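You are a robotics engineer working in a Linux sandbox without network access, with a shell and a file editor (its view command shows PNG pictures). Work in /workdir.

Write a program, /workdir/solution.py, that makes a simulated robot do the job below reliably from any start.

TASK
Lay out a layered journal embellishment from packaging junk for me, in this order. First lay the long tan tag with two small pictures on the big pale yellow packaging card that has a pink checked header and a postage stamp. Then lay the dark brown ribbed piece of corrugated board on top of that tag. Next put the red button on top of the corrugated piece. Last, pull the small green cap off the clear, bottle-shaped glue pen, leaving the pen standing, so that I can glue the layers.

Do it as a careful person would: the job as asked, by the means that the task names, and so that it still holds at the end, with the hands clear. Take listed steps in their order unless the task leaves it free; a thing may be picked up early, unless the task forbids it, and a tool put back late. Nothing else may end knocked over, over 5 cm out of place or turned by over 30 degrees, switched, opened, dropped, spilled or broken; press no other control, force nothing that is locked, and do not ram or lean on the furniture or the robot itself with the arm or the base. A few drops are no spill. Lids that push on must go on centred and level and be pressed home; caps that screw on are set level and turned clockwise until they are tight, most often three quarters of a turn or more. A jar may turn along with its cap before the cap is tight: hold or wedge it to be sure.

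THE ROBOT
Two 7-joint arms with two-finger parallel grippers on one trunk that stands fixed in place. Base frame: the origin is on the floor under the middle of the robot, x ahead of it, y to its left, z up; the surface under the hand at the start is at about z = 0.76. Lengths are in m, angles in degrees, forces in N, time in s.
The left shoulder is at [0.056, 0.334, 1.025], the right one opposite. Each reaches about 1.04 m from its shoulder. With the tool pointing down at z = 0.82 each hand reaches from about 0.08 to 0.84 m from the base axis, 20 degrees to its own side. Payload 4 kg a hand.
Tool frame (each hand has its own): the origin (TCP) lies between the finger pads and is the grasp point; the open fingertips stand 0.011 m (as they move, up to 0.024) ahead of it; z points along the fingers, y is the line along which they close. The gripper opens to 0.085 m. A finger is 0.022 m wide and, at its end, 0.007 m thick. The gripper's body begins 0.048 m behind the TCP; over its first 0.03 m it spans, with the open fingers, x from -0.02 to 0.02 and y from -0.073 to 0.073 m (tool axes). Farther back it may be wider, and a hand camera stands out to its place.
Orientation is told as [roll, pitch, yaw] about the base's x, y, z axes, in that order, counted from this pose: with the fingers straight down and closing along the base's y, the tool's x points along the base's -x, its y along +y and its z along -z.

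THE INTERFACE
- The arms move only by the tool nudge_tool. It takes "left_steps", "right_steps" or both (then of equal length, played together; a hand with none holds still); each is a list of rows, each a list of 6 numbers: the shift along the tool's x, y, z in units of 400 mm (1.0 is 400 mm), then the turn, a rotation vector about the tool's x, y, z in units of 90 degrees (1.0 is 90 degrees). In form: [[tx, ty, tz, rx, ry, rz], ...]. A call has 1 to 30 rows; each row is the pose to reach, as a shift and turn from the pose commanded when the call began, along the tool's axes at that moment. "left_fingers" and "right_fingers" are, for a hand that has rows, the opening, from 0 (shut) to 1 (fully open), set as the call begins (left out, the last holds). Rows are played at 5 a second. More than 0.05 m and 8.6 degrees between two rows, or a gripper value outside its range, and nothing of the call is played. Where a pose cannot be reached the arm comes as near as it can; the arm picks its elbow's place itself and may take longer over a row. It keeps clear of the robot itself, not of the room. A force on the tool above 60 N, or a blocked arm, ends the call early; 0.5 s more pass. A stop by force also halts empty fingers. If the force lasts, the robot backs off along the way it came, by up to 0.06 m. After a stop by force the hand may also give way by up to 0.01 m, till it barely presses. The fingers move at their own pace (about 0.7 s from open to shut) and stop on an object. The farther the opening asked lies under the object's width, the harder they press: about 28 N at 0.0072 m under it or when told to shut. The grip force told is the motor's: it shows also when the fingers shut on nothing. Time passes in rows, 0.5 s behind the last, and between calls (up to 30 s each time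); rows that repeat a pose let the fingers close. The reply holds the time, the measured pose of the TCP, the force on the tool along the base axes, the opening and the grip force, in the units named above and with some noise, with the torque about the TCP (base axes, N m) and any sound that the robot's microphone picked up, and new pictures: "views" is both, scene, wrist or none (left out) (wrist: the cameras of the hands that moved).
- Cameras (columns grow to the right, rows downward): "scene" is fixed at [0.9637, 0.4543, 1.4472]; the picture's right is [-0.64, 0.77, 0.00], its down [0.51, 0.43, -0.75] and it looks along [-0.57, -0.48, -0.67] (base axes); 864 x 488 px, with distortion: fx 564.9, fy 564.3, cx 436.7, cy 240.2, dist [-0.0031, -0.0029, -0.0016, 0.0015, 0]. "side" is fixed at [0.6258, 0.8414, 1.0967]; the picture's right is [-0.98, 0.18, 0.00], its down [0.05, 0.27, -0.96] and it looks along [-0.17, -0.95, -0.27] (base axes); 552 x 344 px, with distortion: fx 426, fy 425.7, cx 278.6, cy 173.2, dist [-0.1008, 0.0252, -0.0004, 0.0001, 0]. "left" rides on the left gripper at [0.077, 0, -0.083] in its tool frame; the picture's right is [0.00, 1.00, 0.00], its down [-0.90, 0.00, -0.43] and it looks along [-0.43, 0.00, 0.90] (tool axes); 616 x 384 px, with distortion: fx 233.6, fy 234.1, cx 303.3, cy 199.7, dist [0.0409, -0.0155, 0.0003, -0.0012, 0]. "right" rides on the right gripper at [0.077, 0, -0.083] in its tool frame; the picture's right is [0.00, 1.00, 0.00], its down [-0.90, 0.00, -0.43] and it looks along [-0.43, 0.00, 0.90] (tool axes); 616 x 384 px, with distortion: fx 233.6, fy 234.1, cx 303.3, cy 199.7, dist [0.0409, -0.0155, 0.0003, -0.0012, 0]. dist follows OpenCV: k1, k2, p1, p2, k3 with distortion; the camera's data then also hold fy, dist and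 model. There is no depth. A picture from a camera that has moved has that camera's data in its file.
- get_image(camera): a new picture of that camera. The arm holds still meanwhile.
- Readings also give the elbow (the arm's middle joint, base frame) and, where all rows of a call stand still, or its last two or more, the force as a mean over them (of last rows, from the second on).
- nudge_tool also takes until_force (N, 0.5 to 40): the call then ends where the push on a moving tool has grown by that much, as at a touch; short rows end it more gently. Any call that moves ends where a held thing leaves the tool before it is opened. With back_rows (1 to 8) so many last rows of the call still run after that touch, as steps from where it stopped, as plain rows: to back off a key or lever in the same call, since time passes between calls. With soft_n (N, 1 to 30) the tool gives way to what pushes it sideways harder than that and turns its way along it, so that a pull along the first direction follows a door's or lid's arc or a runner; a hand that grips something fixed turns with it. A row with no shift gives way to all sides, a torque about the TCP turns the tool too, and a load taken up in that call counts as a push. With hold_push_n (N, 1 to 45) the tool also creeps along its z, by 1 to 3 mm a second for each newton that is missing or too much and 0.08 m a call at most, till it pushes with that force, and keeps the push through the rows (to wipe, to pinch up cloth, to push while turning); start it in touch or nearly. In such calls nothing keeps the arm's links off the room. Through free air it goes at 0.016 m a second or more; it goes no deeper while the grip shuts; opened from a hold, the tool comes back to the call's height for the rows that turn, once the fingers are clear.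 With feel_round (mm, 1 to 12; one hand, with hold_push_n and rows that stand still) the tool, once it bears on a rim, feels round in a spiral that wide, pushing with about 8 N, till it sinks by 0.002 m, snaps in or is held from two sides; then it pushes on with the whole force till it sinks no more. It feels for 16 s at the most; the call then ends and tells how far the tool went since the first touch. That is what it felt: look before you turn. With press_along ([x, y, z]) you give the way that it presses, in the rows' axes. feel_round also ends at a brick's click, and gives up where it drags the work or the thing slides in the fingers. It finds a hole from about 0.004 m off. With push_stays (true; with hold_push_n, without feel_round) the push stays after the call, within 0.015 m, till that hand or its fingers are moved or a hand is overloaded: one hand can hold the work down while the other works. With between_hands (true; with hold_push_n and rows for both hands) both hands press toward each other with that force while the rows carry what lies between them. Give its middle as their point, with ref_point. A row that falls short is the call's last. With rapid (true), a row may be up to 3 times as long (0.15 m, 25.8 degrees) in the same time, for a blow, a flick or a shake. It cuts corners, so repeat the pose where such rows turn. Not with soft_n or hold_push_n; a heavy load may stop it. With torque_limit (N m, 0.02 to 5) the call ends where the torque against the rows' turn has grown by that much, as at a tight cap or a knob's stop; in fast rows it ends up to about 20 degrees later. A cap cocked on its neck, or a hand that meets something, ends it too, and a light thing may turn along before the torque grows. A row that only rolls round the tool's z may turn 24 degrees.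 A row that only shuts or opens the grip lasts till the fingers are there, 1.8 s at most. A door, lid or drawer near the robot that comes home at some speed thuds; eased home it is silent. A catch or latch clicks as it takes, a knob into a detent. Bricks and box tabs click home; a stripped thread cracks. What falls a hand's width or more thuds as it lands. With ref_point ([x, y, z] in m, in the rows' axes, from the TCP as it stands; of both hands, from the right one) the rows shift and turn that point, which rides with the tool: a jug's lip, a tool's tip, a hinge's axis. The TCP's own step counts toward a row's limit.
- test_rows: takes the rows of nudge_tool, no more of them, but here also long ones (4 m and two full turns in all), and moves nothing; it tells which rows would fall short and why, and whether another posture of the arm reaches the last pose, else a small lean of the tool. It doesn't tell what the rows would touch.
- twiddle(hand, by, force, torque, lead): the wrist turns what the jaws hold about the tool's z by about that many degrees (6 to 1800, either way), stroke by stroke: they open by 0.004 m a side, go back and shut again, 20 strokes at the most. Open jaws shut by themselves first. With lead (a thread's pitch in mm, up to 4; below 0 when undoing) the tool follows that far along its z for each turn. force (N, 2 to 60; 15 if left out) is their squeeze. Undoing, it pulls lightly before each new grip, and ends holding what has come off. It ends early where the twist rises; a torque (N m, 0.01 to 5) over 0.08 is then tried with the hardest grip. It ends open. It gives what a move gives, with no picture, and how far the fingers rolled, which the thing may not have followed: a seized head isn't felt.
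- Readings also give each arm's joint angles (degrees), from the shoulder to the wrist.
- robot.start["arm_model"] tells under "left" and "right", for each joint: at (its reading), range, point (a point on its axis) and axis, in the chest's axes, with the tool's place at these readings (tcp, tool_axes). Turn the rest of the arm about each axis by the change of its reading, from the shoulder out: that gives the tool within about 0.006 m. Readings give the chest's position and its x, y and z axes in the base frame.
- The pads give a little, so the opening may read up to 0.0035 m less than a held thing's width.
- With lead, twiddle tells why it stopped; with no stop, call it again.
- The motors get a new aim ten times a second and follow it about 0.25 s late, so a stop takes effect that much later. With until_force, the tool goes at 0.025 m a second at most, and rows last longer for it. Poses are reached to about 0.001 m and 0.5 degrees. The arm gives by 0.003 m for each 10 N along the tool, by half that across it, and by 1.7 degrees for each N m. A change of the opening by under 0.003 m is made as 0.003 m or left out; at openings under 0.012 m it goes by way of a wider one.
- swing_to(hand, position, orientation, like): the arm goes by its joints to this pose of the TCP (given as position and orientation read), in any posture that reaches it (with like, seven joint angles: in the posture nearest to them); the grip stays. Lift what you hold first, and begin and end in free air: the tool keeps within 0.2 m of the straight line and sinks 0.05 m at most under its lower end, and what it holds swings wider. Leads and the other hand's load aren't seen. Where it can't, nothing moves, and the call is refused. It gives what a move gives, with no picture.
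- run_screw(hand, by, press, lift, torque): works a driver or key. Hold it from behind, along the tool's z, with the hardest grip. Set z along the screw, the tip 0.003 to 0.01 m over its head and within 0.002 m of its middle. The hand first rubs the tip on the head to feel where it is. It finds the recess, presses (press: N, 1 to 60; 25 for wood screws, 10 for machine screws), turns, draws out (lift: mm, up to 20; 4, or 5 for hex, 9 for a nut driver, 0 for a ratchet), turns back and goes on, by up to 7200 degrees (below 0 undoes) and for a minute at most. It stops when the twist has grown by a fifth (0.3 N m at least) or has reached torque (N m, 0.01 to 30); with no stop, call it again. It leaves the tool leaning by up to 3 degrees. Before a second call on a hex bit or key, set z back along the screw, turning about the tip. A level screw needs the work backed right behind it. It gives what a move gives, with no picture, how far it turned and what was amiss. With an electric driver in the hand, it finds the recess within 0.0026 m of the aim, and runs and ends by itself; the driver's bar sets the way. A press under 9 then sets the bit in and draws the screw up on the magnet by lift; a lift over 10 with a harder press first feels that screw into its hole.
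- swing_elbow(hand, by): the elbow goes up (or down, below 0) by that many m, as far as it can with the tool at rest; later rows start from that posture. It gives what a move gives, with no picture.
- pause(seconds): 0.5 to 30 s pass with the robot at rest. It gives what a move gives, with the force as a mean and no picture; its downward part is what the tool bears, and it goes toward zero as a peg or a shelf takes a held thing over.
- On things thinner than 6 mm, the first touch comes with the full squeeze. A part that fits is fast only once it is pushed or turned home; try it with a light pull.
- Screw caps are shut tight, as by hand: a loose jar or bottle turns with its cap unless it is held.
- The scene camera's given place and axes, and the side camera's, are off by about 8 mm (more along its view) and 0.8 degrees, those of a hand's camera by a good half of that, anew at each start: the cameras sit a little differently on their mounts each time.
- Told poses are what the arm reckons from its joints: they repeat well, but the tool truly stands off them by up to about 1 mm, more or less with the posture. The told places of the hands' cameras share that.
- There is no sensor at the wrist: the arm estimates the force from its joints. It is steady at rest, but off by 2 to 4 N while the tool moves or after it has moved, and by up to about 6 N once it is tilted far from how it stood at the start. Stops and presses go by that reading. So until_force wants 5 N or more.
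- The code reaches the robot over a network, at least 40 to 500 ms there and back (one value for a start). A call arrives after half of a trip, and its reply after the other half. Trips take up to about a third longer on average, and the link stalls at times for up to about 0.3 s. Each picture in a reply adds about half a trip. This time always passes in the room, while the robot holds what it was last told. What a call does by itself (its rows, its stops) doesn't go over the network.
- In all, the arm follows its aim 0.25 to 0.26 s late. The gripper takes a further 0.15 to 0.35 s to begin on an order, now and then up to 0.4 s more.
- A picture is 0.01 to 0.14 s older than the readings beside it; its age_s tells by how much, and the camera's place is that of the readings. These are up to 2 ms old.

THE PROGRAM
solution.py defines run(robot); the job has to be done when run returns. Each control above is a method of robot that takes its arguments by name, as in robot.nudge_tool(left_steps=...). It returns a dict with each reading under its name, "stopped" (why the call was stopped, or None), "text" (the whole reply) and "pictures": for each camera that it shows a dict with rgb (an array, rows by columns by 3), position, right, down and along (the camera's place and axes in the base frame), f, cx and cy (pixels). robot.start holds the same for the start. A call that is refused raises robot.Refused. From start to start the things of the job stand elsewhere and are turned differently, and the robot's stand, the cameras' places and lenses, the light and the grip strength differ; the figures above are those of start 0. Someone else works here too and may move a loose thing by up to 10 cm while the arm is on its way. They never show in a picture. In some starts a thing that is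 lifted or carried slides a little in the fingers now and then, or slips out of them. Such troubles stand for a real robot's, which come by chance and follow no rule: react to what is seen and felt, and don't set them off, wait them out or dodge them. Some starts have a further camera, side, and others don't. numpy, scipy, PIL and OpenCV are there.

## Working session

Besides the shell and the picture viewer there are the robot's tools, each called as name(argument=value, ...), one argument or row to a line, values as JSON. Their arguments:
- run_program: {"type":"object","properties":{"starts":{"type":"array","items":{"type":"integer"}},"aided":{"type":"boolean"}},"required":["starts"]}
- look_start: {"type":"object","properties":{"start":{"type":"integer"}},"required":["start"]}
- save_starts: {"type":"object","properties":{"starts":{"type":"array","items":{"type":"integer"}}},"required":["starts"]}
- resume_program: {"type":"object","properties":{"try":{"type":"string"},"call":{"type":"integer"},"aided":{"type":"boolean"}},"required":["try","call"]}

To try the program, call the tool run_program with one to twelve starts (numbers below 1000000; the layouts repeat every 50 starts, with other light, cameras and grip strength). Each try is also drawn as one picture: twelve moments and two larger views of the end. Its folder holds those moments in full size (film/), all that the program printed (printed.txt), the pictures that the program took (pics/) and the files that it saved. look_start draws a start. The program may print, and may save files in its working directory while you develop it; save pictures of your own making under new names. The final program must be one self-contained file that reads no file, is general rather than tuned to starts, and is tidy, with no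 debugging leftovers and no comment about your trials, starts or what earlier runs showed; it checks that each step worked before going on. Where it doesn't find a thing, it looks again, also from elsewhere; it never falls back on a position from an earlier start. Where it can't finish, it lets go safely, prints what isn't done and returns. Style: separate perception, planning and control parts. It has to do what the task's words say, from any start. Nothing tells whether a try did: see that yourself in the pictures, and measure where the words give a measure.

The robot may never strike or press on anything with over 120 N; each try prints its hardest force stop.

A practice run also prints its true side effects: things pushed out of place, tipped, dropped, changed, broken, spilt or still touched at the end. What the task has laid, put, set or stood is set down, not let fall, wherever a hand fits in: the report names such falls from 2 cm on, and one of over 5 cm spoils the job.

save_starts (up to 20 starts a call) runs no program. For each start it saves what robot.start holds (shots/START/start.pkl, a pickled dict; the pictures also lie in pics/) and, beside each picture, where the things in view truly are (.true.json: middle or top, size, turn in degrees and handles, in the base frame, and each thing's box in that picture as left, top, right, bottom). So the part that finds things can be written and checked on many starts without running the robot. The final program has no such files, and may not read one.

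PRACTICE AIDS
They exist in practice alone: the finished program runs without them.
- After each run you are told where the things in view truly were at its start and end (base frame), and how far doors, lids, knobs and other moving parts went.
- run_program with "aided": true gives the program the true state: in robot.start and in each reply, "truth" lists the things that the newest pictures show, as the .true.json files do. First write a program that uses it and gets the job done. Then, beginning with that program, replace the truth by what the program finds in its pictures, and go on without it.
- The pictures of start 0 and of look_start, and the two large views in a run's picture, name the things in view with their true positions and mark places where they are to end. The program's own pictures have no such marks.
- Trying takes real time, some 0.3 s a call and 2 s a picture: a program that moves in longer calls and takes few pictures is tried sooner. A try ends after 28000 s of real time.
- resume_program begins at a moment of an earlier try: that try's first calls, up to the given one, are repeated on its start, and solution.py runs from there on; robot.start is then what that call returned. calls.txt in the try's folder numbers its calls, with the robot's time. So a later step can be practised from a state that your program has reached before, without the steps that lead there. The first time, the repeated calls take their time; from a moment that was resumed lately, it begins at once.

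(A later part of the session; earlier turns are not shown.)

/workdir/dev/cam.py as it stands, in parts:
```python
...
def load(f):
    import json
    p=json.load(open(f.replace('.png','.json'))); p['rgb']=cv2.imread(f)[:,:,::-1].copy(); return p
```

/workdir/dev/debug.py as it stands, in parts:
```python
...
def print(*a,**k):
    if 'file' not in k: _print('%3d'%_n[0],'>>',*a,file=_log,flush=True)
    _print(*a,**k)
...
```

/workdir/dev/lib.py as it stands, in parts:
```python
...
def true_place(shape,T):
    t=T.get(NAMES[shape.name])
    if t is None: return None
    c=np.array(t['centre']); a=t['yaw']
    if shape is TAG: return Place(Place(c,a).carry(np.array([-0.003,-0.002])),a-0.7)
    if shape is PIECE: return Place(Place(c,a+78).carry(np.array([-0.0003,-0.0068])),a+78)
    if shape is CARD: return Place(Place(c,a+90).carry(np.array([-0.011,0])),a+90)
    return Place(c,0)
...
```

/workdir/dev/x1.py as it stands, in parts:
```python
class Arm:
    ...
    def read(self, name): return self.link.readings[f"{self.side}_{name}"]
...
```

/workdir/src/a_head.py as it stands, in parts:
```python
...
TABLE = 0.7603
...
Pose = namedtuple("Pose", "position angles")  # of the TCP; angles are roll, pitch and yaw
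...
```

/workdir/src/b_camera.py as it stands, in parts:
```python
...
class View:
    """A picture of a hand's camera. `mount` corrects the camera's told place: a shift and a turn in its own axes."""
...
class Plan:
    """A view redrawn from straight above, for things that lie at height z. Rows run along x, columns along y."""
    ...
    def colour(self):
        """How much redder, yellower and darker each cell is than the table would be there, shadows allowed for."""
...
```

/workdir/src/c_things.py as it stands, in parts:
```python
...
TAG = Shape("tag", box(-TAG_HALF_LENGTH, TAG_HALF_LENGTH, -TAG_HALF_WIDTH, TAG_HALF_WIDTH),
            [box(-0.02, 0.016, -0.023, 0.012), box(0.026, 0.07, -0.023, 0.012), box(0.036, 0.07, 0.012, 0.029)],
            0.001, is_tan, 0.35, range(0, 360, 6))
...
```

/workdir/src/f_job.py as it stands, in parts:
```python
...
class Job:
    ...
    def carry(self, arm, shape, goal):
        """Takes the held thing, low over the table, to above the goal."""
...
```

```bash
cd /workdir; cat src/d_planning.py
```

```text
# ======================================================================================================================
# Planning
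# ======================================================================================================================

SIGN = {"left": 1, "right": -1}
WRIST_LENGTH, LONGEST_REACH, SHORTEST_REACH = 0.31, 0.72, 0.27  # the reaches are from shoulder to wrist
WIDEST_TURN = 150  # of the hand about the vertical, either way from the middle of the last joint's range


def shoulder(side):
    return np.array([0.056, 0.334 * SIGN[side], 1.025])


def in_reach(side, pose):
    wrist = pose.position - WRIST_LENGTH * tool_axes(pose.angles)[:, 2]
    return SHORTEST_REACH < np.linalg.norm(wrist - shoulder(side)) < LONGEST_REACH


def easiest_yaw(side, points):
    """The yaw at which the last joint is in the middle of its range: the camera is on the far side of the hand."""
    away = np.asarray(points)[..., :2] - shoulder(side)[:2]
    return np.degrees(np.arctan2(away[..., 1], away[..., 0])) + 180 * SIGN[side]


def downward_pose(side, target, yaw, tool_point):
    """The pose that puts a point of the tool frame on the target, leaning outward only as far as the reach demands."""
    easiest = easiest_yaw(side, target)
    yaw = np.clip(wrap(yaw, easiest), easiest - WIDEST_TURN, easiest + WIDEST_TURN)
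    for lean in range(0, 32):
        angles = np.array([*(lean * heading(easiest - yaw)[1::-1] * (-1, 1)), yaw])
        pose = Pose(target - tool_axes(angles) @ tool_point, angles)
        if in_reach(side, pose):
            return pose
    raise Trouble(f"the {side} hand cannot reach {np.round(target, 2)}")


def tips_pose(side, target, yaw, opening):
    return downward_pose(side, target, yaw, UP * tip_length(opening))


def look_pose(side, target, yaw, height):
    """Has the target in the part of the picture that the fingers leave free, from a camera that high over it."""
    return downward_pose(side, at_height(target, TABLE), yaw, CAMERA_ON_TOOL + height * np.array([-0.14, 0, 1]))


def reaches_upright(side, points):
    distance = np.linalg.norm(np.asarray(points)[..., :2] - shoulder(side)[:2], axis=-1)
    return (distance > SHORTEST_REACH + 0.01) & (distance < LONGEST_REACH - 0.01)


def nearest_side(point):
    return "left" if point[1] > 0.05 else "right"


# ---- Sliding the tag: it is too thin to pinch off the table, so it is pushed till one end stands over the edge. ----

# Both fingers push against one side of the tag; `course` holds the tag's x, y and the direction of the push, step by step.
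Stroke = namedtuple("Stroke", "side course lead opening")
# How far the fingers' middle is behind the tag's, their opening, the turns per metre that the tag follows, and a cost.
Push = namedtuple("Push", "quarter_turns lead opening bends cost")

PUSHES = [Push(turns, TAG_HALF_WIDTH + FINGER_WIDTH / 2, 0.066, (0, -380, 380, -750, 750), 1.0) for turns in (1, 3)] + \
         [Push(turns, TAG_HALF_LENGTH + FINGER_WIDTH / 2, 0.04, (0, -300, 300), 1.3) for turns in (0, 2)]
PUSH_STEP, PUSH_STEPS, RUN_UP = 0.006, 32, 0.006
GRIP_OFFSET, DEEPEST_GRIP, SHALLOWEST_GRIP = 0.012, 0.02, 0.014  # aside of the tag's axis, and in from its end


def level(angles):
    return np.stack([np.cos(np.radians(angles)), np.sin(np.radians(angles))], -1)


def overhang_depth(tag, edge):
    """How far the lower finger can go in under the tag's near end before it meets the table's edge."""
    angle = np.radians(wrap(tag.angle, 0, 180))
    beyond = edge - 0.002 - tag.centre[0] + (GRIP_OFFSET - FINGER_WIDTH / 2) * abs(np.sin(angle))
    return TAG_HALF_LENGTH + beyond / max(np.cos(angle), 0.1)


def ready_to_grip(tag, edge):
    """The right hand comes from beyond the edge and at a slant, which keeps its wrist clear of the trunk."""
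    return (-54 < wrap(tag.angle, 0, 180) < -35 and -0.3 < tag.centre[1] < -0.05
            and overhang_depth(tag, edge) > SHALLOWEST_GRIP)


def at_the_edge(states, edge):
    """The tag's places that a push aims for: well inside what is ready to grip, and safe from tipping over the edge."""
    inside, angle = states[..., 0] - edge, wrap(states[..., 2], 0, 180)
    return (np.abs(inside - 0.027) < 0.004) & (np.abs(angle + 44) < 4) & (np.abs(states[..., 1] + 0.175) < 0.1)


def courses(states, push, bend):
    """Where the tag goes from each state (x, y, angle), step by step, under a push that bends so much."""
    turned = bend * PUSH_STEP * np.arange(PUSH_STEPS + 1)
    turned = turned[np.abs(turned) < 100]
    directions = states[:, 2:] + 90 * push.quarter_turns + turned
    moves = np.cumsum(PUSH_STEP * level((directions[:, 1:] + directions[:, :-1]) / 2), axis=1)
    places = states[:, None, :2] + np.pad(moves, ((0, 0), (1, 0), (0, 0)))
    return np.concatenate([places, directions[..., None]], -1)


def tag_gap(course, push, gap_at):
    """The tag's distance from other things all along courses."""
    along, across = (level(course[..., 2] - 90 * push.quarter_turns + turn) for turn in (0, 90))
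    spots = [(x, y) for x in np.linspace(-1, 1, 7) for y in (-1, 1)] + [(x, y) for x in (-1, 1) for y in (-0.33, 0.33)]
    return np.minimum.reduce([gap_at(course[..., :2] + x * TAG_HALF_LENGTH * along + y * TAG_HALF_WIDTH * across)
                              for x, y in spots])


def possible_steps(course, push, edge, gap_at, margin, depth):
    """For each hand, how far it can follow the courses: a mask of the steps, and the cost of the stroke so far."""
    ahead, aside = level(course[..., 2]), level(course[..., 2] + 90) * (push.opening + FINGER_THICKNESS) / 2
    hand = course[..., :2] - push.lead * ahead
    gap = tag_gap(course, push, gap_at)
    free = (gap > np.minimum(margin, gap[:, :1] - 0.002)) & (course[..., 0] > np.minimum(edge + 0.02, course[:, :1, 0] - 1e-4))
    for back in (0, RUN_UP + 0.008):
        fingers = np.array([hand + aside, hand - aside]) - back * ahead
        inner = fingers[..., 0].max(axis=0) - edge
        free &= (gap_at(fingers).min(axis=0) > margin / 2 + 0.008) & (inner > 0.02) & (inner < depth)
    for side in ("right", "left"):
        easiest = easiest_yaw(side, hand)
        middle = course.shape[1] // 3
        yaw = course[..., 2] - course[:, middle:middle + 1, 2]
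        yaw += wrap(course[:, middle:middle + 1, 2], easiest[:, :1], 180)
        able = free & reaches_upright(side, hand) & (np.abs(yaw - easiest) < WIDEST_TURN) & (SIGN[side] * hand[..., 1] > -0.16)
        yield side, np.logical_and.accumulate(able, axis=1)


def plan_push(tag, edge, gap_at, goal):
    """The first of the fewest strokes that bring the tag to a goal state past the other things; or None."""
    for margin, depth in ((0.018, 0.255), (0.008, 0.255), (0.008, 1.0)):
        states, costs, firsts = np.array([[*tag.centre[:2], tag.angle]]), np.zeros(1), np.array([-1])
        strokes, visited = [], np.zeros(0, int)
        for _ in range(4):
            reached = []
            for push, bend in ((push, bend) for push in PUSHES for bend in push.bends):
                course = courses(states, push, bend)
                taken = np.zeros(course.shape[:2], bool)
                taken[:, 0] = True
                for side, able in possible_steps(course, push, edge, gap_at, margin, depth):
                    rows, steps = np.nonzero(able & ~taken)
                    taken |= able
                    first = firsts[rows]
                    if firsts[0] < 0:
                        first = len(strokes) + np.arange(len(steps))
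                        strokes += [Stroke(side, course[0, :step + 1], push.lead, push.opening) for step in steps]
                    cost = costs[rows] + push.cost + 0.2 * (side == "left") + steps * PUSH_STEP * (2 + abs(bend) / 300)
                    reached.append((course[rows, steps] - (0, 0, 90 * push.quarter_turns), cost, first))
            states, costs, firsts = (np.concatenate(part) for part in zip(*reached))
            done = goal(states)
            if done.any():
                return strokes[firsts[done][np.argmin(costs[done])]]
            order = np.argsort(costs)
            cells = (np.round(states[order] % (9, 9, 180) / (0.008, 0.012, 5)) @ (100000, 100, 1)).astype(int)
            cells, unique = np.unique(cells, return_index=True)
            keep = order[unique[~np.isin(cells, visited)]]
            states, costs, firsts, visited = states[keep], costs[keep], firsts[keep], np.union1d(visited, cells)
            if not len(states):
                break
    return None


def stroke_poses(stroke, tag):
    """The hand's poses for a stroke, fitted to where the tag now is, with the fingertips at the table's height."""
    start = stroke.course[0]
    turn = wrap(tag.angle - start[2], 0, 90)
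    middles = Place(at_height(tag.centre, TABLE), turn).carry(stroke.course[:, :2] - start[:2])
    directions = stroke.course[:, 2] + turn
    hands = [middles[0] - (stroke.lead + RUN_UP) * heading(directions[0])]
    hands += [middle - stroke.lead * heading(direction) for middle, direction in zip(middles, directions)]
    halfway = directions[len(directions) // 2]
    yaws = np.r_[directions[0], directions] - halfway + wrap(halfway, easiest_yaw(stroke.side, hands[0]), 180)
    return [Pose(hand + UP * tip_length(stroke.opening), np.array([0, 0, yaw])) for hand, yaw in zip(hands, yaws)]


# ---- Holding the tag by its faces: the right hand points along it and a little down, one finger above the other. ----

TAG_SLOPE, RELEASE_SLOPE = 20, 40


def tag_grip_pose(end, direction, slope, depth):
    """The pose in which the fingers reach `depth` past the tag's near end, whose middle is at `end`."""
    angles = np.array([slope - 90, 0, direction + 90])
    along = tool_axes(angles)[:, 2]
    return Pose(end - GRIP_OFFSET * heading(direction + 90) + (depth - tip_length(0.002)) * along, angles)


def near_end(far_end, direction, rise):
    """The middle of the tag's near end when that is `rise` higher than the far one."""
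    return far_end - np.sqrt((2 * TAG_HALF_LENGTH) ** 2 - rise ** 2) * heading(direction) + rise * UP


def raised_tag_pose(far_end, direction, depth, slope=TAG_SLOPE):
    rise = 2 * TAG_HALF_LENGTH * np.sin(np.radians(slope))
    return tag_grip_pose(near_end(far_end, direction, rise), direction, TAG_SLOPE, depth)


def tag_lowering_poses(far_end, direction, depth, opening):
    """With the far end at rest, the lower finger brings the near end down as far as the hand fits under it."""
    highest = 2 * TAG_HALF_LENGTH * np.sin(np.radians(TAG_SLOPE)) - opening / 2
    lowest = 0.002 + FINGER_THICKNESS * np.cos(np.radians(RELEASE_SLOPE)) + depth * np.sin(np.radians(RELEASE_SLOPE))
    poses = []
    for slope, rise in np.linspace((TAG_SLOPE, highest), (RELEASE_SLOPE, lowest), 12):
        pose = tag_grip_pose(near_end(far_end, direction, rise), direction, slope, depth)
        poses.append(shifted(pose, np.cross(tool_axes(pose.angles)[:, 2], heading(direction + 90)) * opening / 2))
    return poses


def tag_landing(card):
    """Where the tag's far end goes on the card, short of the stamp, and the direction from which it is laid."""
    direction = np.clip(wrap(card.angle, 0, 180), -25, 30)
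    return card.centre + (TAG_HALF_LENGTH - 0.008) * heading(direction) + CARD.thickness * UP, direction


# ---- Pinching the piece and the button from above. ----

# The opening to come down with, the thing's width between the fingers, and the openings to try in turn till it is held.
Pinch = namedtuple("Pinch", "opening width squeezes")
PINCHES = {PIECE.name: Pinch(0.052, 0.037, (0.033,)), BUTTON.name: Pinch(0.034, 0.016, (0.009,))}


def pinch_yaw(side, shape, place, edge, gap_at):
    """The hand's yaw for a pinch: across the piece; round the button, where the fingers have most room."""
    easiest = easiest_yaw(side, place.centre)
    if shape is PIECE:
        return wrap(place.angle, easiest, 180)
    yaws = easiest + np.arange(-90, 91, 10)
    spread = (PINCHES[shape.name].opening + FINGER_THICKNESS) / 2
    spots = np.array([place.centre[:2] + x * level(yaws) + y * level(yaws + 90)
                      for x in (-0.01, 0, 0.01) for y in (-spread, spread)])
    room = np.minimum(gap_at(spots), 0.016 + spots[..., 0] - edge).min(axis=0)
    return yaws[np.argmax(np.minimum(room, 0.025) - 5e-5 * np.abs(yaws - easiest))]


def free_spot(edge, gap_at, near, room, sides):
    """The bare place on the table nearest to `near` that has this much room and that these hands reach."""
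    spots = np.stack(np.meshgrid(edge + np.arange(0.07, 0.25, 0.01), np.arange(-0.3, 0.4, 0.01)), -1).reshape(-1, 2)
    fit = np.logical_and.reduce([gap_at(spots) > room] + [reaches_upright(side, spots) for side in sides])
    if not fit.any():
        raise Trouble("the table has no free place")
    return at_height(spots[fit][np.argmin(np.linalg.norm(spots[fit] - near[:2], axis=1))], TABLE)


def lies_on(place, shape, support, margin):
    """Whether the middle of a thing is at least `margin` inside the outline of its support."""
    return cv2.pointPolygonTest(np.float32(shape.outline), tuple(support.local(place.centre)), True) > margin


# ---- The pen: the left hand holds its body from the side and the right hand takes the cap from above the other side. ----

def slanted_pose(side, target, directions, slope, short):
    """Points at the target from the first of these directions that is in reach, camera up, stopping `short` of it."""
    for direction in directions:
        angles = np.array([0, 90 - slope, direction + 180 * SIGN[side]])
        pose = Pose(target - short * tool_axes(angles)[:, 2], angles)
        if in_reach(side, pose):
            return pose
    raise Trouble(f"the {side} hand cannot reach the pen")


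def pen_hold_pose(cap):
    return slanted_pose("left", cap - 0.047 * UP, (-60, -50, -40, -30), 20, 0.005)


def cap_grip_pose(cap):
    return slanted_pose("right", cap + 0.004 * UP, (55, 45, 35, 25), 45, 0.017)


def backed_off(pose, distance, rise=0.0):
    """The same pose, this far back along the tool and this much higher."""
    return shifted(pose, rise * UP - distance * tool_axes(pose.angles)[:, 2])
```

```bash
cd /workdir; cat src/e_control.py; cat dev/debug.py; cat dev/build.sh; cat dev/lib.py
```

```text
# ======================================================================================================================
# Control
# ======================================================================================================================

PARKING = {side: Pose(np.array([0.4, 0.44 * sign, 1.0]), np.array([0, 0, 120.0 * sign])) for side, sign in SIGN.items()}
PARKING_JOINTS = {side: [15 * sign, 20, 0, 95, 0, 65, 70] for side, sign in SIGN.items()}
TAG_GRIP_JOINTS = [82, 55, -12, 122, 52, 76, 77]


class Link:
    """The robot and its newest readings."""

    def __init__(self, robot):
        self.robot, self.readings = robot, robot.start

    def call(self, control, **arguments):
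        """Runs a control that moves; gives the reason why it stopped early, if it did."""
        try:
            self.readings = getattr(self.robot, control)(**arguments)
        except self.robot.Refused as refusal:
            raise Trouble(f"{control} was refused: {refusal}") from None
        return self.readings["stopped"]


def between(start, goal, step):
    """Poses from one to the other, near enough to each other to be played as rows."""
    shift, turn = goal.position - start.position, goal.angles - start.angles
    count = int(max(1, np.ceil(np.linalg.norm(shift) / step), np.ceil(np.abs(turn).sum() / 8)))
    return [Pose(start.position + shift * k / count, start.angles + turn * k / count) for k in range(1, count + 1)]


class Arm:
    """One arm with its gripper and camera."""

    def __init__(self, link, side):
        self.link, self.side = link, side
        self.mount = np.zeros(6)
        self.yaw_guide = 0.0  # near the true yaw, to tell in which turn the told one is meant

    def reading(self, name):
        return self.link.readings[f"{self.side}_{name}"]

    @property
    def pose(self):
        roll, pitch, yaw = self.reading("orientation")
        return Pose(np.array(self.reading("position"), float), np.array([roll, pitch, wrap(yaw, self.yaw_guide)]))

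    @property
    def opening(self):
        return float(self.reading("grip_width"))

    def holds(self, thinnest, thickest=FULL_OPENING):
        return thinnest < self.opening < thickest and self.reading("gripper_force") > 4

    def is_at(self, goal, within=0.004):
        turn = Rotation.from_matrix(tool_axes(self.pose.angles).T @ tool_axes(goal.angles))
        return np.linalg.norm(self.pose.position - goal.position) < within and turn.magnitude() < np.radians(2.5)

    def look(self):
        picture = self.link.robot.get_image(camera=self.side)["pictures"][self.side]
        return View(picture, self.pose, self.opening, self.mount)

    def play(self, poses, opening=None, **options):
        """Goes through the poses; gives the reason why it stopped early, if it did."""
        if opening is not None:
            options[f"{self.side}_fingers"] = min(opening / FULL_OPENING, 1.0)
        for first in range(0, len(poses), 20):
            start, part = self.pose, poses[first:first + 20]
            axes = tool_axes(start.angles)
            rows = [np.r_[axes.T @ (pose.position - start.position) / 0.4,
                          Rotation.from_matrix(axes.T @ tool_axes(pose.angles)).as_rotvec(degrees=True) / 90].tolist()
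                    for pose in part]
            self.yaw_guide = (start.angles[2] + part[-1].angles[2]) / 2
            stopped = self.link.call("nudge_tool", **{f"{self.side}_steps": rows}, **options)
            if stopped:
                return stopped
        return None

    def move(self, *goals, step=0.04, opening=None):
        """Goes through the goals in straight lines and makes sure that it has come to the last."""
        poses = [self.pose]
        for goal in goals:
            poses += between(poses[-1], goal, step)
        stopped = self.play(poses[1:], opening)
        if not stopped and not self.is_at(goals[-1]):
            stopped = self.play(between(self.pose, goals[-1], step))
        if stopped or not self.is_at(goals[-1]):
            raise Trouble(f"the {self.side} hand fell short: {stopped or 'out of reach'}")

    def travel(self, goal, opening=None):
        """Goes up, across and down."""
        start = self.pose
        top = max(start.position[2], goal.position[2])
        self.move(Pose(at_height(start.position, top), start.angles), Pose(at_height(goal.position, top), goal.angles),
                  goal, opening=opening)

    def rise(self, distance, step=0.02):
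        self.move(shifted(self.pose, distance * UP), step=step)

    def set_fingers(self, opening):
        self.play([self.pose] * 2, opening)

    def swing(self, goal, joints):
        """Goes through free air to the goal, in the posture nearest to these joint angles."""
        self.yaw_guide = goal.angles[2]
        orientation = [float(wrap(angle)) for angle in goal.angles]
        stopped = self.link.call("swing_to", hand=self.side, position=goal.position.tolist(), orientation=orientation, like=joints)
        if stopped or not self.is_at(goal, 0.01):
            raise Trouble(f"the {self.side} hand fell short: {stopped or 'out of reach'}")

    def park(self):
        """Takes the hand out of the way and the arm back to a posture with room in all its joints."""
        if self.is_at(PARKING[self.side], 0.01):
            return
        start = self.pose
        if start.position[2] < 0.97:
            inward = min(0.0, 0.5 - start.position[0]) * heading(0)
            top = shifted(start, max(0.0, 0.93 - start.position[2]) * UP)
            clear = Pose(at_height(start.position + inward, 0.97), start.angles)
            self.play(between(start, top, 0.04) + between(top, clear, 0.04))
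        self.swing(PARKING[self.side], PARKING_JOINTS[self.side])

    def touch_down(self, goal, slack=0.002):
        """Comes down gently till the hand bears on something at about the goal's height."""
        self.move(shifted(goal, 0.008 * UP), step=0.012)
        last = np.inf
        for _ in range(5):
            stopped = self.play(between(self.pose, shifted(goal, -(slack + 0.003) * UP), 0.002), until_force=5)
            if stopped and "force" not in stopped:
                raise Trouble(f"the {self.side} hand was stopped: {stopped}")
            above = self.pose.position[2] - goal.position[2]
            if above < slack or last - above < 0.0007:  # a stop higher up may be a false one: it counts once it repeats
                return above
            last = above
        return last




# ---- development tail ----
import pickle as _pk, inspect as _ins
_NAMES={'tag':'finished kraft tag','card':'cream hang card with a checked header','corrugated piece':'piece of inked corrugated board','red button':'red button','cap':'cap of the glue pen','pen':'glue pen'}
_T={}; _log=open('log.txt','w'); _views=[]; _n=[0]; _finds=[]
def _p(*a): print('%3d'%_n[0],*a,file=_log,flush=True)
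def _true(shape):
    t=_T.get(_NAMES[shape.name])
    if t is None: return None
    c=np.array(t['centre']); a=t['yaw']
    if shape is TAG: return Place(Place(c,a).carry(np.array([-0.002,-0.0017])),a+0.5)
    if shape is PIECE: return Place(Place(c,a+78).carry(np.array([-0.0003,-0.0068])),a+78)
    if shape is CARD: return Place(Place(c,a+90).carry(np.array([-0.0095,0.001])),a+90)
    return Place(c,0)
def _note(r):
    _n[0]+=1
    for t in r.get('truth') or []:
        o=_T.get(t['name']); _T[t['name']]=t
        if o and 'yaw' in t and (np.linalg.norm(np.array(o['centre'])-t['centre'])>0.0025 or abs(o['tilt']-t['tilt'])>3): _p('      ~',t['name'][:14],t['centre'],t['yaw'],t['tilt'],t['foot_top_z'])
        elif o: _T[t['name']]=dict(o) if 0 else t
_call=Link.call
def _c(self,control,**k):
    who=[f.function for f in _ins.stack(0)[1:6] if f.function not in('play',)]
    try: return _call(self,control,**k)
    finally:
        r=self.readings; h=k.get('hand') or ('left' if 'left_steps' in k else 'right')
        _n[0]+=1; _p('t%.0f'%r['time_s'],'<'.join(who[:3]),h[0],r[h+'_position'],[round(x) for x in r[h+'_orientation']],'Fz',r[h+'_wrist_force'][2],'w',r[h+'_grip_width'],r[h+'_gripper_force'],'q',[round(x) for x in r[h+'_joint angles']],(r['stopped'] or '')[:90]); _n[0]-=1; _note(r)
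Link.call=_c
def _look(self):
    r=self.link.robot.get_image(camera=self.side); _note(r)
    v=View(r['pictures'][self.side],self.pose,self.opening,self.mount); v.n=_n[0]
    _views.append(dict(n=_n[0],side=self.side,pic={k:x for k,x in v.picture.items() if k!='rgb'},hand=tuple(v.hand),opening=v.opening,mount=self.mount.copy(),T=dict(_T))); _pk.dump(_views,open('views.pkl','wb'))
    return v
Arm.look=_look
_ff=find_flat
def find_flat(views,shape,edge,centre,reach,least):
    p=_ff(views,shape,edge,centre,reach,least); t=_true(shape)
    s='none' if p is None else '%s %.0f'%(np.round(p.centre,3).tolist(),p.angle)
    if p and t: s+=' err %s %.1f'%(np.round(t.local(at_height(p.centre,t.centre[2]))*1000,1).tolist(),0 if shape is BUTTON else wrap(p.angle-t.angle,0,180))
    if p or reach<0.2: _p('   find',shape.name,reach,s)
    return p
_fc=find_cap
def find_cap(views):
    p=_fc(views); t=_T.get(_NAMES['cap']); _p('   find cap',p if p is None else np.round(p,4).tolist(),'err',t and p is not None and np.round((p-t['centre'])*1000,1).tolist()); return p
_fm=fit_mount
def fit_mount(v,c):
    m,n=_fm(v,c); _p('   mount',np.round(m[:3]*1000,1),np.round(m[3:],2),n); return m,n
_fe=find_table_edge
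def find_table_edge(v):
    e=_fe(v); _p('   edge',e); return e
_pp=plan_push
def plan_push(*a):
    s=_pp(*a); _p('   plan',s and (s.side,s.opening,np.round(s.course[[0,-1]],3).tolist())); return s
_lk=likeness
def likeness(*a):
    x=_lk(*a); _p('   likeness',x); return x
_print=print
def print(*a,**k):
    if 'file' not in k: _print('%3d'%_n[0],'>>',*a,file=_log,flush=True)
    _print(*a,**k)
_run=run
def run(robot):
    _note(robot.start); _n[0]=0; _run(robot)
#!/bin/sh
cd /workdir; cat src/[a-z]_*.py > solution.py; [ "$1" = debug ] && cat dev/debug.py >> solution.py; python3 -m py_compile solution.py && wc -l solution.py
import pickle,sys,json,time,glob
exec(''.join(open(f).read() for f in sorted(glob.glob('/workdir/src/[a-z]_*.py'))))
sys.path.insert(0,'/workdir/dev'); from mont import mont
np.set_printoptions(precision=4,suppress=True,linewidth=200)
NAMES={'tag':'finished kraft tag','card':'cream hang card with a checked header','corrugated piece':'piece of inked corrugated board','red button':'red button'}
def true_place(shape,T):
    t=T.get(NAMES[shape.name])
    if t is None: return None
    c=np.array(t['centre']); a=t['yaw']
    if shape is TAG: return Place(Place(c,a).carry(np.array([-0.003,-0.002])),a-0.7)
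    if shape is PIECE: return Place(Place(c,a+78).carry(np.array([-0.0003,-0.0068])),a+78)
    if shape is CARD: return Place(Place(c,a+90).carry(np.array([-0.011,0])),a+90)
    return Place(c,0)
def err(shape,p,t):
    return np.r_[t.local(at_height(p.centre,t.centre[2]))*1000,0 if shape is BUTTON else wrap(p.angle-t.angle,0,180 if shape is CARD else 360)]
def start_views(s):
    S=pickle.load(open(f'/workdir/shots/{s}/start.pkl','rb'))
    T={t['name']:t for c in('scene','left','right') for t in json.load(open(f'/workdir/shots/{s}/pics/000_{c}.true.json'))['things']}
    return [View(S['pictures'][h],Pose(np.array(S[h+'_position']),np.array(S[h+'_orientation'])),0.0853,np.zeros(6)) for h in('left','right')],T
```

```bash
cd /workdir; cat src/f_job.py
```

```text
# ======================================================================================================================
# The job
# ======================================================================================================================

# Places over the table for the left hand's camera (x, y, yaw, height); the right hand's are their mirror images.
NEAR_LOOKOUTS = [(0.52, 0.25, 90, 0.32), (0.53, 0.06, 130, 0.24), (0.42, 0.16, 180, 0.31), (0.5, 0.14, 240, 0.17)]
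FAR_LOOKOUTS = [(0.72, 0.14, 170, 0.31), (0.72, 0.04, 100, 0.33), (0.66, 0.3, 120, 0.33), (0.45, 0.4, 190, 0.3)]
HOVER, CARRY = 0.03, 0.018  # the fingertips' height over the table before they come down, and while they carry


class Job:
    def __init__(self, robot):
        self.link = Link(robot)
        self.arms = {side: Arm(self.link, side) for side in SIGN}
        self.left, self.right = self.arms["left"], self.arms["right"]
        self.edge = self.map = self.cap = None
        self.places = {}

    # ---- Looking ----

    def free_arm(self, side):
        """This side's arm, once the other is out of its way."""
        self.arms["left" if side == "right" else "right"].park()
        return self.arms[side]

    def views_from(self, side, lookouts):
        arm, sign = self.free_arm(side), SIGN[side]
        for x, y, yaw, height in lookouts:
            arm.travel(look_pose(side, (x, sign * y), sign * yaw, height), FULL_OPENING)
            yield arm.look()

    def survey(self):
        """Finds how the hands' cameras sit, where the table ends and what lies on it."""
        views = []
        for side in ("right", "left"):
            arm, own = self.arms[side], []
            arm.park()
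            for lookouts in (NEAR_LOOKOUTS, FAR_LOOKOUTS):
                own += self.views_from(side, lookouts)
                arm.mount, agreeing = fit_mount(own, (0.5, 0.15 * SIGN[side]))
                if agreeing > 80:
                    break
            views += [view.remounted(arm.mount) for view in own]
        self.edge = find_table_edge(views)
        if self.edge is None:
            raise Trouble("the table's edge was not found")
        views += self.views_from("left", FAR_LOOKOUTS[:2])
        self.map = TableMap(self.edge)
        for view in sorted(views, key=lambda view: -view.position[2]):
            self.map.update(view)
        for shape in (TAG, CARD, PIECE, BUTTON):
            self.places[shape.name] = self.find_anywhere(views, shape)
        self.cap = find_cap(views)

    def find_anywhere(self, views, shape):
        places = (find_flat([view], shape, self.edge, at_height(view.position, TABLE), 0.27, 0.85) for view in views)
        return next((place for place in places if place), None)

    def glance(self, arm, shape, reach=0.04, least_seen=0.4):
        """Looks from where the arm is, near the thing's last known place; gives the new place or None."""
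        view = arm.look()
        place = find_flat([view], shape, self.edge, self.places[shape.name].centre, reach, least_seen)
        if place:
            self.places[shape.name] = place
        return place

    def locate(self, shape, side=None):
        """Looks for the thing from above its last known place, and then all over the table."""
        for _ in range(2):
            known = self.places[shape.name]
            if known:
                arm = self.free_arm(side or nearest_side(known.centre))
                for height in (0.24, 0.33):
                    yaw = easiest_yaw(arm.side, known.centre) + (50 if height > 0.3 else 0)
                    arm.travel(look_pose(arm.side, known.centre, yaw, height), FULL_OPENING)
                    view = arm.look()
                    self.map.update(view)
                    place = find_flat([view], shape, self.edge, known.centre, 0.14, 0.75)
                    if place:
                        self.places[shape.name] = place
                        return place
            views = (view for lookouts in (NEAR_LOOKOUTS, FAR_LOOKOUTS) for side in SIGN for view in self.views_from(side, lookouts))
            self.places[shape.name] = self.find_anywhere(views, shape)
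            if not self.places[shape.name]:
                break
        raise Trouble(f"the {shape.name} was not found")

    def gap_at(self, *shapes):
        return self.map.clearance([(shape, self.places[shape.name]) for shape in shapes])

    def hover(self, arm, shape, pose_for, opening):
        """Brings the fingers over the thing and looks once more, since it may have been moved meanwhile."""
        for _ in range(3):
            before = self.places[shape.name]
            arm.travel(shifted(pose_for(before), HOVER * UP), opening)
            place = self.glance(arm, shape)
            if not place:
                break
            if level_distance(place.centre, before.centre) < 0.008:
                return place
        raise Trouble(f"the {shape.name} is no longer where it was")

    # ---- The tag ----

    def push_tag(self, stroke):
        arm = self.free_arm(stroke.side)
        planned = self.places[TAG.name]
        tag = self.hover(arm, TAG, lambda place: stroke_poses(stroke, place)[0], stroke.opening)
        if level_distance(tag.centre, planned.centre) > 0.008 or abs(wrap(tag.angle - planned.angle, 0, 180)) > 6:
            return
        poses = stroke_poses(stroke, tag)
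        above = arm.touch_down(poses[0])
        if above > 0.003:
            raise Trouble("something is under the fingers")
        stopped = arm.play([shifted(pose, (above - 0.001) * UP) for pose in poses[1:]])
        end = stroke.course[-1]
        arm.move(shifted(arm.pose, 0.003 * UP - 0.002 * heading(end[2])), shifted(arm.pose, HOVER * UP), step=0.015)
        self.places[TAG.name] = Place(at_height(end, TABLE), tag.angle + end[2] - stroke.course[0, 2])
        if stopped:
            raise Trouble(f"the push was stopped: {stopped}")

    def bring_tag_to_edge(self):
        for _ in range(12):
            tag = self.locate(TAG)
            if ready_to_grip(tag, self.edge):
                return
            stroke = plan_push(tag, self.edge, self.gap_at(TAG), lambda states: at_the_edge(states, self.edge))
            if stroke:
                self.push_tag(stroke)
            else:
                self.clear_the_way(tag)
        raise Trouble("the tag did not get to the table's edge")

    def clear_the_way(self, tag):
        """Takes the nearer of the other two layers away from the tag."""
        shapes = [shape for shape in (BUTTON, PIECE) if self.places[shape.name]]
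        distances = [level_distance(self.places[shape.name].centre, tag.centre) for shape in shapes]
        if min(distances, default=1) > 0.2:
            raise Trouble("no way was found to slide the tag")
        self.set_aside(shapes[int(np.argmin(distances))], np.array([self.edge + 0.12, max(0.1, tag.centre[1] + 0.25)]))

    def grip_tag(self):
        """Takes the overhanging end between the fingers and lifts the tag; gives how deep it is held."""
        arm, tag = self.free_arm("right"), self.places[TAG.name]

        def grip_pose(place):
            direction = wrap(place.angle, 0, 180)
            depth = min(DEEPEST_GRIP, overhang_depth(place, self.edge))
            far_end = at_height(place.centre, TABLE + TAG.thickness) + TAG_HALF_LENGTH * heading(direction)
            return raised_tag_pose(far_end, direction, depth, 0), far_end, direction, depth

        pose, far_end, direction, depth = grip_pose(tag)
        before = shifted(pose, -0.04 * heading(direction))
        arm.swing(shifted(before, 0.13 * UP), TAG_GRIP_JOINTS)
        arm.move(shifted(before, 0.05 * UP), opening=0.032)
        seen = self.glance(arm, TAG, 0.02, 0.3)
        self.places[TAG.name] = tag
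        if not seen or level_distance(seen.centre, tag.centre) > 0.01:
            raise Trouble("the tag is no longer where it was")
        arm.move(before, step=0.02)
        arm.move(pose, step=0.008)
        arm.set_fingers(0.016)
        arm.play([raised_tag_pose(far_end, direction, depth, slope) for slope in np.linspace(2, TAG_SLOPE, 10)])
        arm.set_fingers(0.0)
        if not arm.holds(0.0003, 0.005):
            raise Trouble("the fingers shut on nothing")
        arm.rise(0.016, 0.005)
        return depth

    def lay_tag(self):
        card = self.locate(CARD, "left")
        if self.places[TAG.name] and lies_on(self.locate(TAG), CARD, card, 0.03):
            return
        self.bring_tag_to_edge()
        depth = self.grip_tag()
        arm, watcher = self.right, self.left
        watcher.travel(look_pose("left", card.centre + (0.0, 0.07, 0), 180, 0.28), FULL_OPENING)
        for short in (0.17, 0.0):
            card = self.glance(watcher, CARD, 0.12) or card
            far_end, direction = tag_landing(card)
            self.places[TAG.name] = Place(far_end - TAG_HALF_LENGTH * heading(direction), direction)
            pose = raised_tag_pose(far_end, direction, depth)
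            arm.move(shifted(pose, 0.016 * UP - short * heading(direction)), step=0.02)
        arm.move(shifted(pose, 0.002 * UP), step=0.004)
        arm.set_fingers(0.02)
        arm.play(tag_lowering_poses(far_end, direction, depth, 0.02))
        arm.move(shifted(arm.pose, -0.035 * heading(direction)), step=0.003)
        arm.move(shifted(arm.pose, 0.08 * UP - 0.05 * heading(direction)))
        tag = self.locate(TAG, "left")
        if not lies_on(tag, CARD, self.glance(watcher, CARD) or card, 0.03):
            raise Trouble("the tag did not end on the card")

    # ---- The piece and the button ----

    def pick(self, arm, shape):
        """Pinches the thing from above and lifts it a little."""
        pinch, gap_at = PINCHES[shape.name], self.gap_at(shape)

        def pose_for(place):
            yaw = pinch_yaw(arm.side, shape, place, self.edge, gap_at)
            return tips_pose(arm.side, place.centre, yaw, pinch.opening)

        pose = pose_for(self.hover(arm, shape, pose_for, pinch.opening))
        above = arm.touch_down(pose)
        if above > 0.004:
            raise Trouble("something is under the fingers")
        arm.move(shifted(pose, (above + tip_length(pinch.width) - tip_length(pinch.opening) - 0.0007) * UP))
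        for squeeze in pinch.squeezes:
            arm.set_fingers(squeeze)
        if not arm.holds(pinch.width - 0.004, pinch.width + 0.008):
            raise Trouble(f"the fingers did not get hold of the {shape.name}")
        arm.rise(CARRY, 0.006)

    def carry(self, arm, shape, goal):
        """Takes the held thing, low over the table, to above the goal."""
        self.places[shape.name] = Place(at_height(goal.position, TABLE), 0.0)
        try:
            arm.move(Pose(at_height(goal.position, TABLE + CARRY + tip_length(arm.opening)), goal.angles), step=0.025)
        finally:
            self.places[shape.name] = Place(at_height(arm.pose.position, TABLE), 0.0)
        if not arm.holds(0.01):
            raise Trouble(f"the {shape.name} slipped out")

    def put(self, arm, shape, target, yaw):
        goal = tips_pose(arm.side, target, yaw, arm.opening)
        self.carry(arm, shape, goal)
        arm.touch_down(goal, slack=0.003)
        arm.rise(0.0007)
        arm.set_fingers(PINCHES[shape.name].width + 0.011)
        arm.rise(HOVER, 0.008)
        self.places[shape.name] = Place(target, 0.0)

    def set_aside(self, shape, near):
        place = self.locate(shape)
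        sides = [side for side in ("right", "left") if reaches_upright(side, place.centre)]
        arm = self.free_arm(nearest_side(place.centre) if len(sides) != 1 else sides[0])
        spot = free_spot(self.edge, self.gap_at(shape), near, 0.035 + np.abs(shape.outline).max(), SIGN)
        self.pick(arm, shape)
        self.put(arm, shape, spot, arm.pose.angles[2])
        self.locate(shape, arm.side)

    def stack(self, shape, support):
        """Lays the thing on the middle of the support, with the fingers closing across the support."""
        base = self.locate(support, "left")
        place = self.locate(shape)
        if lies_on(place, support, base, 0.006):
            return
        if not reaches_upright("left", place.centre) or place.centre[1] < -0.16:
            self.set_aside(shape, np.array([self.edge + 0.15, 0.0]))
        arm = self.free_arm("left")
        self.pick(arm, shape)
        for short in (0.16, 0.06):
            yaw = wrap(base.angle, easiest_yaw("left", base.centre), 180)
            self.carry(arm, shape, tips_pose("left", base.centre + short * heading(yaw), yaw, arm.opening))
        base = self.glance(arm, support, 0.1)
        if not base:
            raise Trouble(f"the {support.name} is no longer where it was")
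        self.put(arm, shape, base.centre + support.thickness * UP, wrap(base.angle, yaw, 180))
        place = self.locate(shape, "left")
        if not lies_on(place, support, self.glance(arm, support) or base, 0.006):
            raise Trouble(f"the {shape.name} did not end on the {support.name}")

    # ---- The pen ----

    def locate_cap(self):
        views = []
        if self.cap is not None:
            lookouts = [(*(self.cap[:2] + offset), yaw, 0.33) for offset, yaw in (((0, 0.1), 170), ((-0.04, 0.0), 100))]
            views += self.views_from("left", lookouts)
        for side in ("left", "right", None):
            self.cap = find_cap(views)
            if self.cap is not None:
                return self.cap
            if side:
                views += self.views_from(side, FAR_LOOKOUTS[:3] + NEAR_LOOKOUTS[:2])
        raise Trouble("the glue pen's cap was not found")

    def sight_cap(self):
        """Finds the cap anew from where the two hands are; gives the left hand's view."""
        view = self.left.look()
        cap = find_cap([view, self.right.look()])
        if cap is None or np.linalg.norm(cap - self.cap) > 0.015:
            raise Trouble("the glue pen is no longer where it was")
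        self.cap = cap
        return view

    def uncap(self):
        holder, puller = self.left, self.right
        cap = self.locate_cap()
        spot = free_spot(self.edge, self.gap_at(), cap, 0.04, ["right"])
        self.free_arm("left").travel(backed_off(pen_hold_pose(cap), 0.08, 0.09), 0.062)
        holder.move(backed_off(pen_hold_pose(cap), 0.06), step=0.02)
        puller.travel(backed_off(cap_grip_pose(cap), 0.09), 0.04)
        before = self.sight_cap()
        hold = pen_hold_pose(self.cap)
        holder.move(backed_off(hold, 0.04), hold, step=0.008)
        puller.move(backed_off(cap_grip_pose(self.cap), 0.04), step=0.02)
        self.sight_cap()
        holder.set_fingers(0.027)
        if not holder.holds(0.026, 0.04):
            raise Trouble("the fingers did not get hold of the pen")
        self.sight_cap()
        puller.move(cap_grip_pose(self.cap), step=0.006)
        puller.set_fingers(0.004)
        if not puller.holds(0.008, 0.017):
            raise Trouble("the fingers did not get hold of the cap")
        puller.rise(0.022, 0.002)
        puller.rise(0.014, 0.005)
        if shows_green_at(holder.look(), self.cap):
            raise Trouble("the cap stayed on the pen")
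        grip = puller.pose
        rest = shifted(cap_grip_pose(self.cap), spot + 0.008 * UP - self.cap)
        puller.move(shifted(grip, 0.1 * heading(grip.angles[2])), Pose(at_height(rest.position, 0.83), rest.angles), step=0.02)
        puller.touch_down(rest, slack=0.004)
        puller.set_fingers(0.03)
        puller.move(backed_off(puller.pose, 0.04, 0.03), step=0.01)
        holder.set_fingers(0.062)
        holder.move(backed_off(hold, 0.04), step=0.008)
        holder.move(before.hand, step=0.02)
        if likeness(before, holder.look(), self.cap - 0.085 * UP, self.cap - 0.015 * UP) < 0.5:
            print("The glue pen may not be standing.")

    # ---- The whole ----

    def recover(self):
        """Sets down what the hands hold, lets go and takes them away."""
        for arm in (self.right, self.left):
            if arm.holds(0.0003):
                low = Pose(at_height(arm.pose.position, TABLE + tip_length(arm.opening)), arm.pose.angles)
                arm.play(between(arm.pose, low, 0.003), until_force=5)
                arm.set_fingers(arm.opening + 0.015)
            arm.play(between(arm.pose, backed_off(arm.pose, 0.05), 0.01))
            arm.park()

    def attempt(self, step, *arguments, tries=5):
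        for left_over in reversed(range(tries)):
            try:
                return step(*arguments)
            except Trouble as trouble:
                print(f"Trouble: {trouble}.")
                self.recover()
                if not left_over:
                    raise


def run(robot):
    job = Job(robot)
    steps = [("looking over the table", job.survey),
             ("laying the tag on the card", job.lay_tag),
             ("laying the corrugated piece on the tag", job.stack, PIECE, TAG),
             ("putting the red button on the piece", job.stack, BUTTON, PIECE),
             ("pulling the cap off the glue pen", job.uncap)]
    try:
        while steps:
            job.attempt(*steps[0][1:])
            print(f"Done: {steps.pop(0)[0]}.")
        for arm in job.arms.values():
            arm.park()
    except Trouble as trouble:
        print(f"Stopped: {trouble}. Not done: {'; '.join(step[0] for step in steps) or 'parking the hands'}.")
```

```bash
cd /workdir; ls runs/015_start4 runs/015_start4/pics | head -60; cat dev/mont.py
```

```text
runs/015_start4:
calls.txt
film
film.png
log.txt
pics
printed.txt
solution.py
views.pkl

runs/015_start4/pics:
000_left.json
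000_left.png
000_right.json
000_right.png
000_scene.json
000_scene.png
000_side.json
000_side.png
005_right.json
005_right.png
008_right.json
008_right.png
010_right.json
010_right.png
013_right.json
013_right.png
019_left.json
019_left.png
022_left.json
022_left.png
024_left.json
024_left.png
027_left.json
027_left.png
030_left.json
030_left.png
032_left.json
032_left.png
035_left.json
035_left.png
040_right.json
040_right.png
043_right.json
043_right.png
046_right.json
046_right.png
055_left.json
055_left.png
060_right.json
060_right.png
062_right.json
062_right.png
065_right.json
065_right.png
074_left.json
074_left.png
079_right.json
079_right.png
081_right.json
import cv2,sys,numpy as np
def mont(files,out,cols=2,w=None):
    ims=[cv2.imread(f) if isinstance(f,str) else f for f in files]
    if w: ims=[cv2.resize(i,(w,int(i.shape[0]*w/i.shape[1])),interpolation=cv2.INTER_AREA if w<i.shape[1] else cv2.INTER_CUBIC) for i in ims]
    H=max(i.shape[0] for i in ims);W=max(i.shape[1] for i in ims)
    rows=(len(ims)+cols-1)//cols
    M=np.zeros((rows*H,cols*W,3),np.uint8)
    for k,i in enumerate(ims): M[k//cols*H:k//cols*H+i.shape[0],k%cols*W:k%cols*W+i.shape[1]]=i
    cv2.imwrite(out,M)
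if __name__=='__main__':
    mont(sys.argv[4:],sys.argv[1],int(sys.argv[2]),int(sys.argv[3]) or None)
```

```bash
cd /workdir; python3 dev/mont.py /tmp/m.png 2 0 runs/015_start4/pics/043_right.png runs/015_start4/pics/046_right.png; head -50 runs/015_start4/calls.txt | cut -c1-150
```

```text
1 4.1 s swing_to
2 8.5 s swing_to
3 10.7 s nudge_tool
4 10.9 s get_image
5 13.6 s nudge_tool
6 13.8 s get_image
7 16.6 s nudge_tool
8 16.8 s get_image
9 20.2 s nudge_tool
10 20.4 s get_image
11 25.4 s nudge_tool
12 34.5 s swing_to
13 36.7 s nudge_tool
14 36.9 s get_image
15 39.5 s nudge_tool
16 39.7 s get_image
17 42.5 s nudge_tool
18 42.7 s get_image
19 46.1 s nudge_tool
20 46.3 s get_image
21 54.6 s nudge_tool
22 54.8 s get_image
23 58.0 s nudge_tool
24 58.2 s get_image
25 76.8 s nudge_tool
26 77.0 s get_image
27 80.1 s nudge_tool
28 87.4 s swing_to
29 90.3 s nudge_tool
30 90.5 s get_image
31 92.6 s nudge_tool
32 92.8 s get_image
33 98.1 s nudge_tool
34 98.3 s get_image
35 100.7 s nudge_tool
36 102.1 s nudge_tool
37 105.0 s swing_to
38 106.8 s nudge_tool
39 108.2 s swing_to
40 115.6 s nudge_tool
41 115.8 s get_image
42 118.8 s nudge_tool
43 123.3 s swing_to
44 126.7 s nudge_tool
45 126.9 s get_image
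46 129.1 s nudge_tool
47 129.3 s get_image
48 134.5 s nudge_tool
49 134.7 s get_image
50 136.6 s nudge_tool
```

View /tmp/m.png

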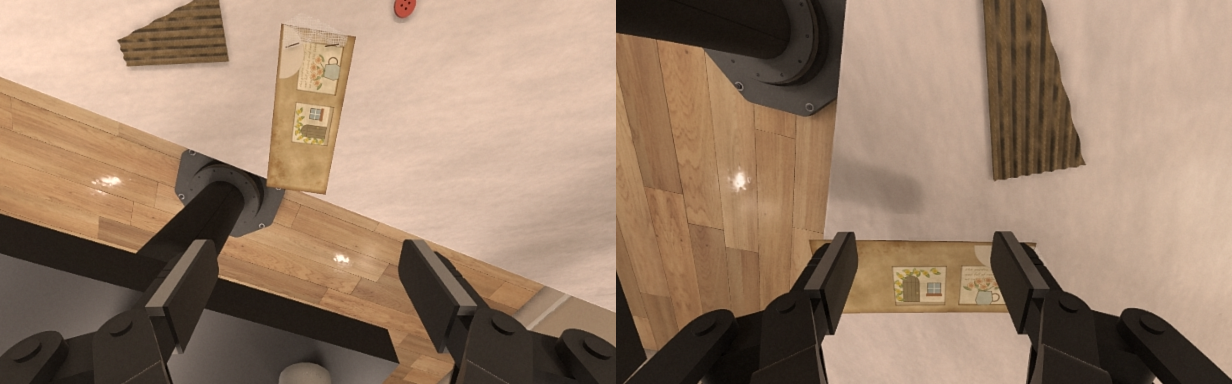

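```bash
cd /workdir; cat >> dev/lib.py <<'EOF'

def run_views(folder):
    """views of a debug run by call number"""
    import re
    V=pickle.load(open(folder+'/views.pkl','rb')); out={}
    files=sorted(f for f in glob.glob(folder+'/pics/*.png') if not f.split('/')[-1].startswith('000'))
    for d,f in zip(V,files):
        pic=dict(d['pic']); pic['rgb']=cv2.imread(f)[...,::-1].copy()
        v=View(pic,Pose(*d['hand']),d['opening'],d['mount']); v.T=d['T']; v.file=f; v.n=d['n']; v.side=d['side']; out[d['n']]=v
    return out
def show_plan(plan,shape=None,places=(),scale=2):
    im=plan.rgb[...,::-1].copy(); im[~plan.seen]//=3
    ims=[im]
    if shape is not None:
        f=shape.colour(*plan.colour)*plan.seen
        ims.append(cv2.cvtColor(np.uint8(127+127*f),cv2.COLOR_GRAY2BGR))
    out=[]
    for im in ims:
        im=cv2.resize(im,None,fx=scale,fy=scale,interpolation=cv2.INTER_NEAREST)
        for p,c in zip(places,[(0,0,255),(0,255,0),(255,0,0)]):
            if p is None: continue
            pts=((p.carry(shape.outline)[:,:2]-plan.origin)/plan.cell+0.5)[:,::-1]*scale
            cv2.polylines(im,[np.int32(pts*16)],True,c,1,cv2.LINE_AA,4)
        out.append(im[::-1,::-1])
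    return np.hstack(out)
EOF
cat > /tmp/a.py <<'EOF'
exec(open('/workdir/dev/lib.py').read())
V=run_views('/workdir/runs/015_start4')
v=V[34]; print(v.file)
t=true_place(TAG,v.T)
p=Plan(v,t.centre,0.13,TABLE+0.001)
cv2.imwrite('/tmp/m.png',show_plan(p,TAG,[t]))
print(v.table_tone)
EOF
python3 /tmp/a.py
```

```text
/workdir/runs/015_start4/pics/046_right.png
[0.1438 0.12   5.1648]
```

View /tmp/m.png

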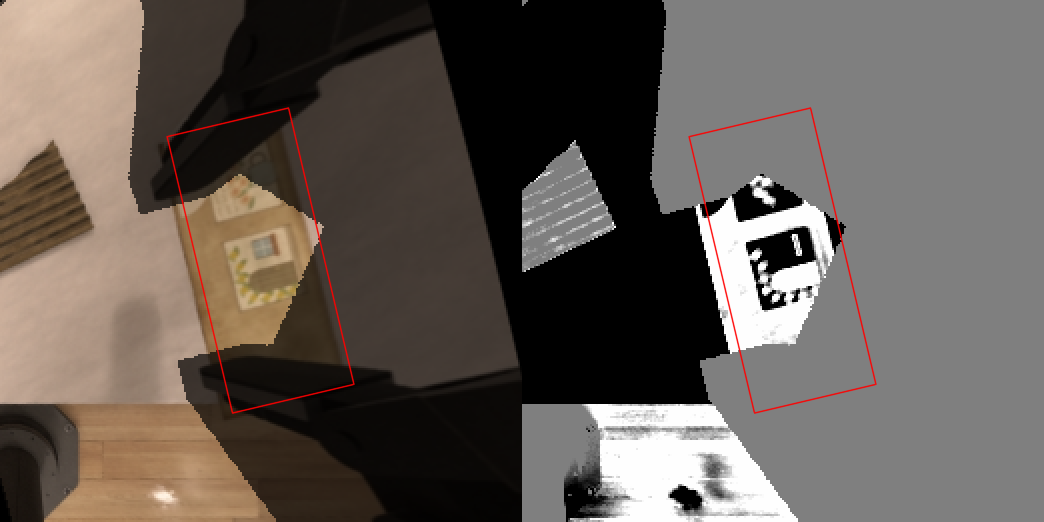

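```bash
cd /workdir; ls runs/*/views.pkl; for d in runs/01[0-3]*; do echo $d $(ls $d/pics | grep -c png); done; ls runs/012_start4/pics | head -40 | tr '\n' ' '; cat runs/012_start4/pics/$(ls runs/012_start4/pics | grep json | tail -1)
```

```text
runs/014_start0/views.pkl
runs/014_start1/views.pkl
runs/014_start2/views.pkl
runs/014_start3/views.pkl
runs/014_start5/views.pkl
runs/014_start6/views.pkl
runs/015_start4/views.pkl
runs/010_start11 6
runs/011_start11 16
runs/012_start4 19
runs/013_start4 18
000_left.json 000_left.png 000_right.json 000_right.png 000_scene.json 000_scene.png 000_side.json 000_side.png 004_left.json 004_left.png 006_left.json 006_left.png 008_left.json 008_left.png 011_right.json 011_right.png 013_left.json 013_left.png 016_left.json 016_left.png 018_right.json 018_right.png 020_right.json 020_right.png 021_left.json 021_left.png 022_side.json 022_side.png 023_scene.json 023_scene.png 025_left.json 025_left.png 034_left.json 034_left.png 039_left.json 039_left.png 043_right.json 043_right.png {"position": [0.5424, -0.1082, 0.8099], "right": [-0.8169, 0.5768, 0.0012], "down": [0.2828, 0.3987, 0.8725], "along": [0.5028, 0.713, -0.4887], "f": 233.6, "cx": 303.3, "cy": 199.7, "fy": 234.1, "dist": [0.0409, -0.0155, 0.0003, -0.0012, 0], "model": "radial", "age_s": 0.051}
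```

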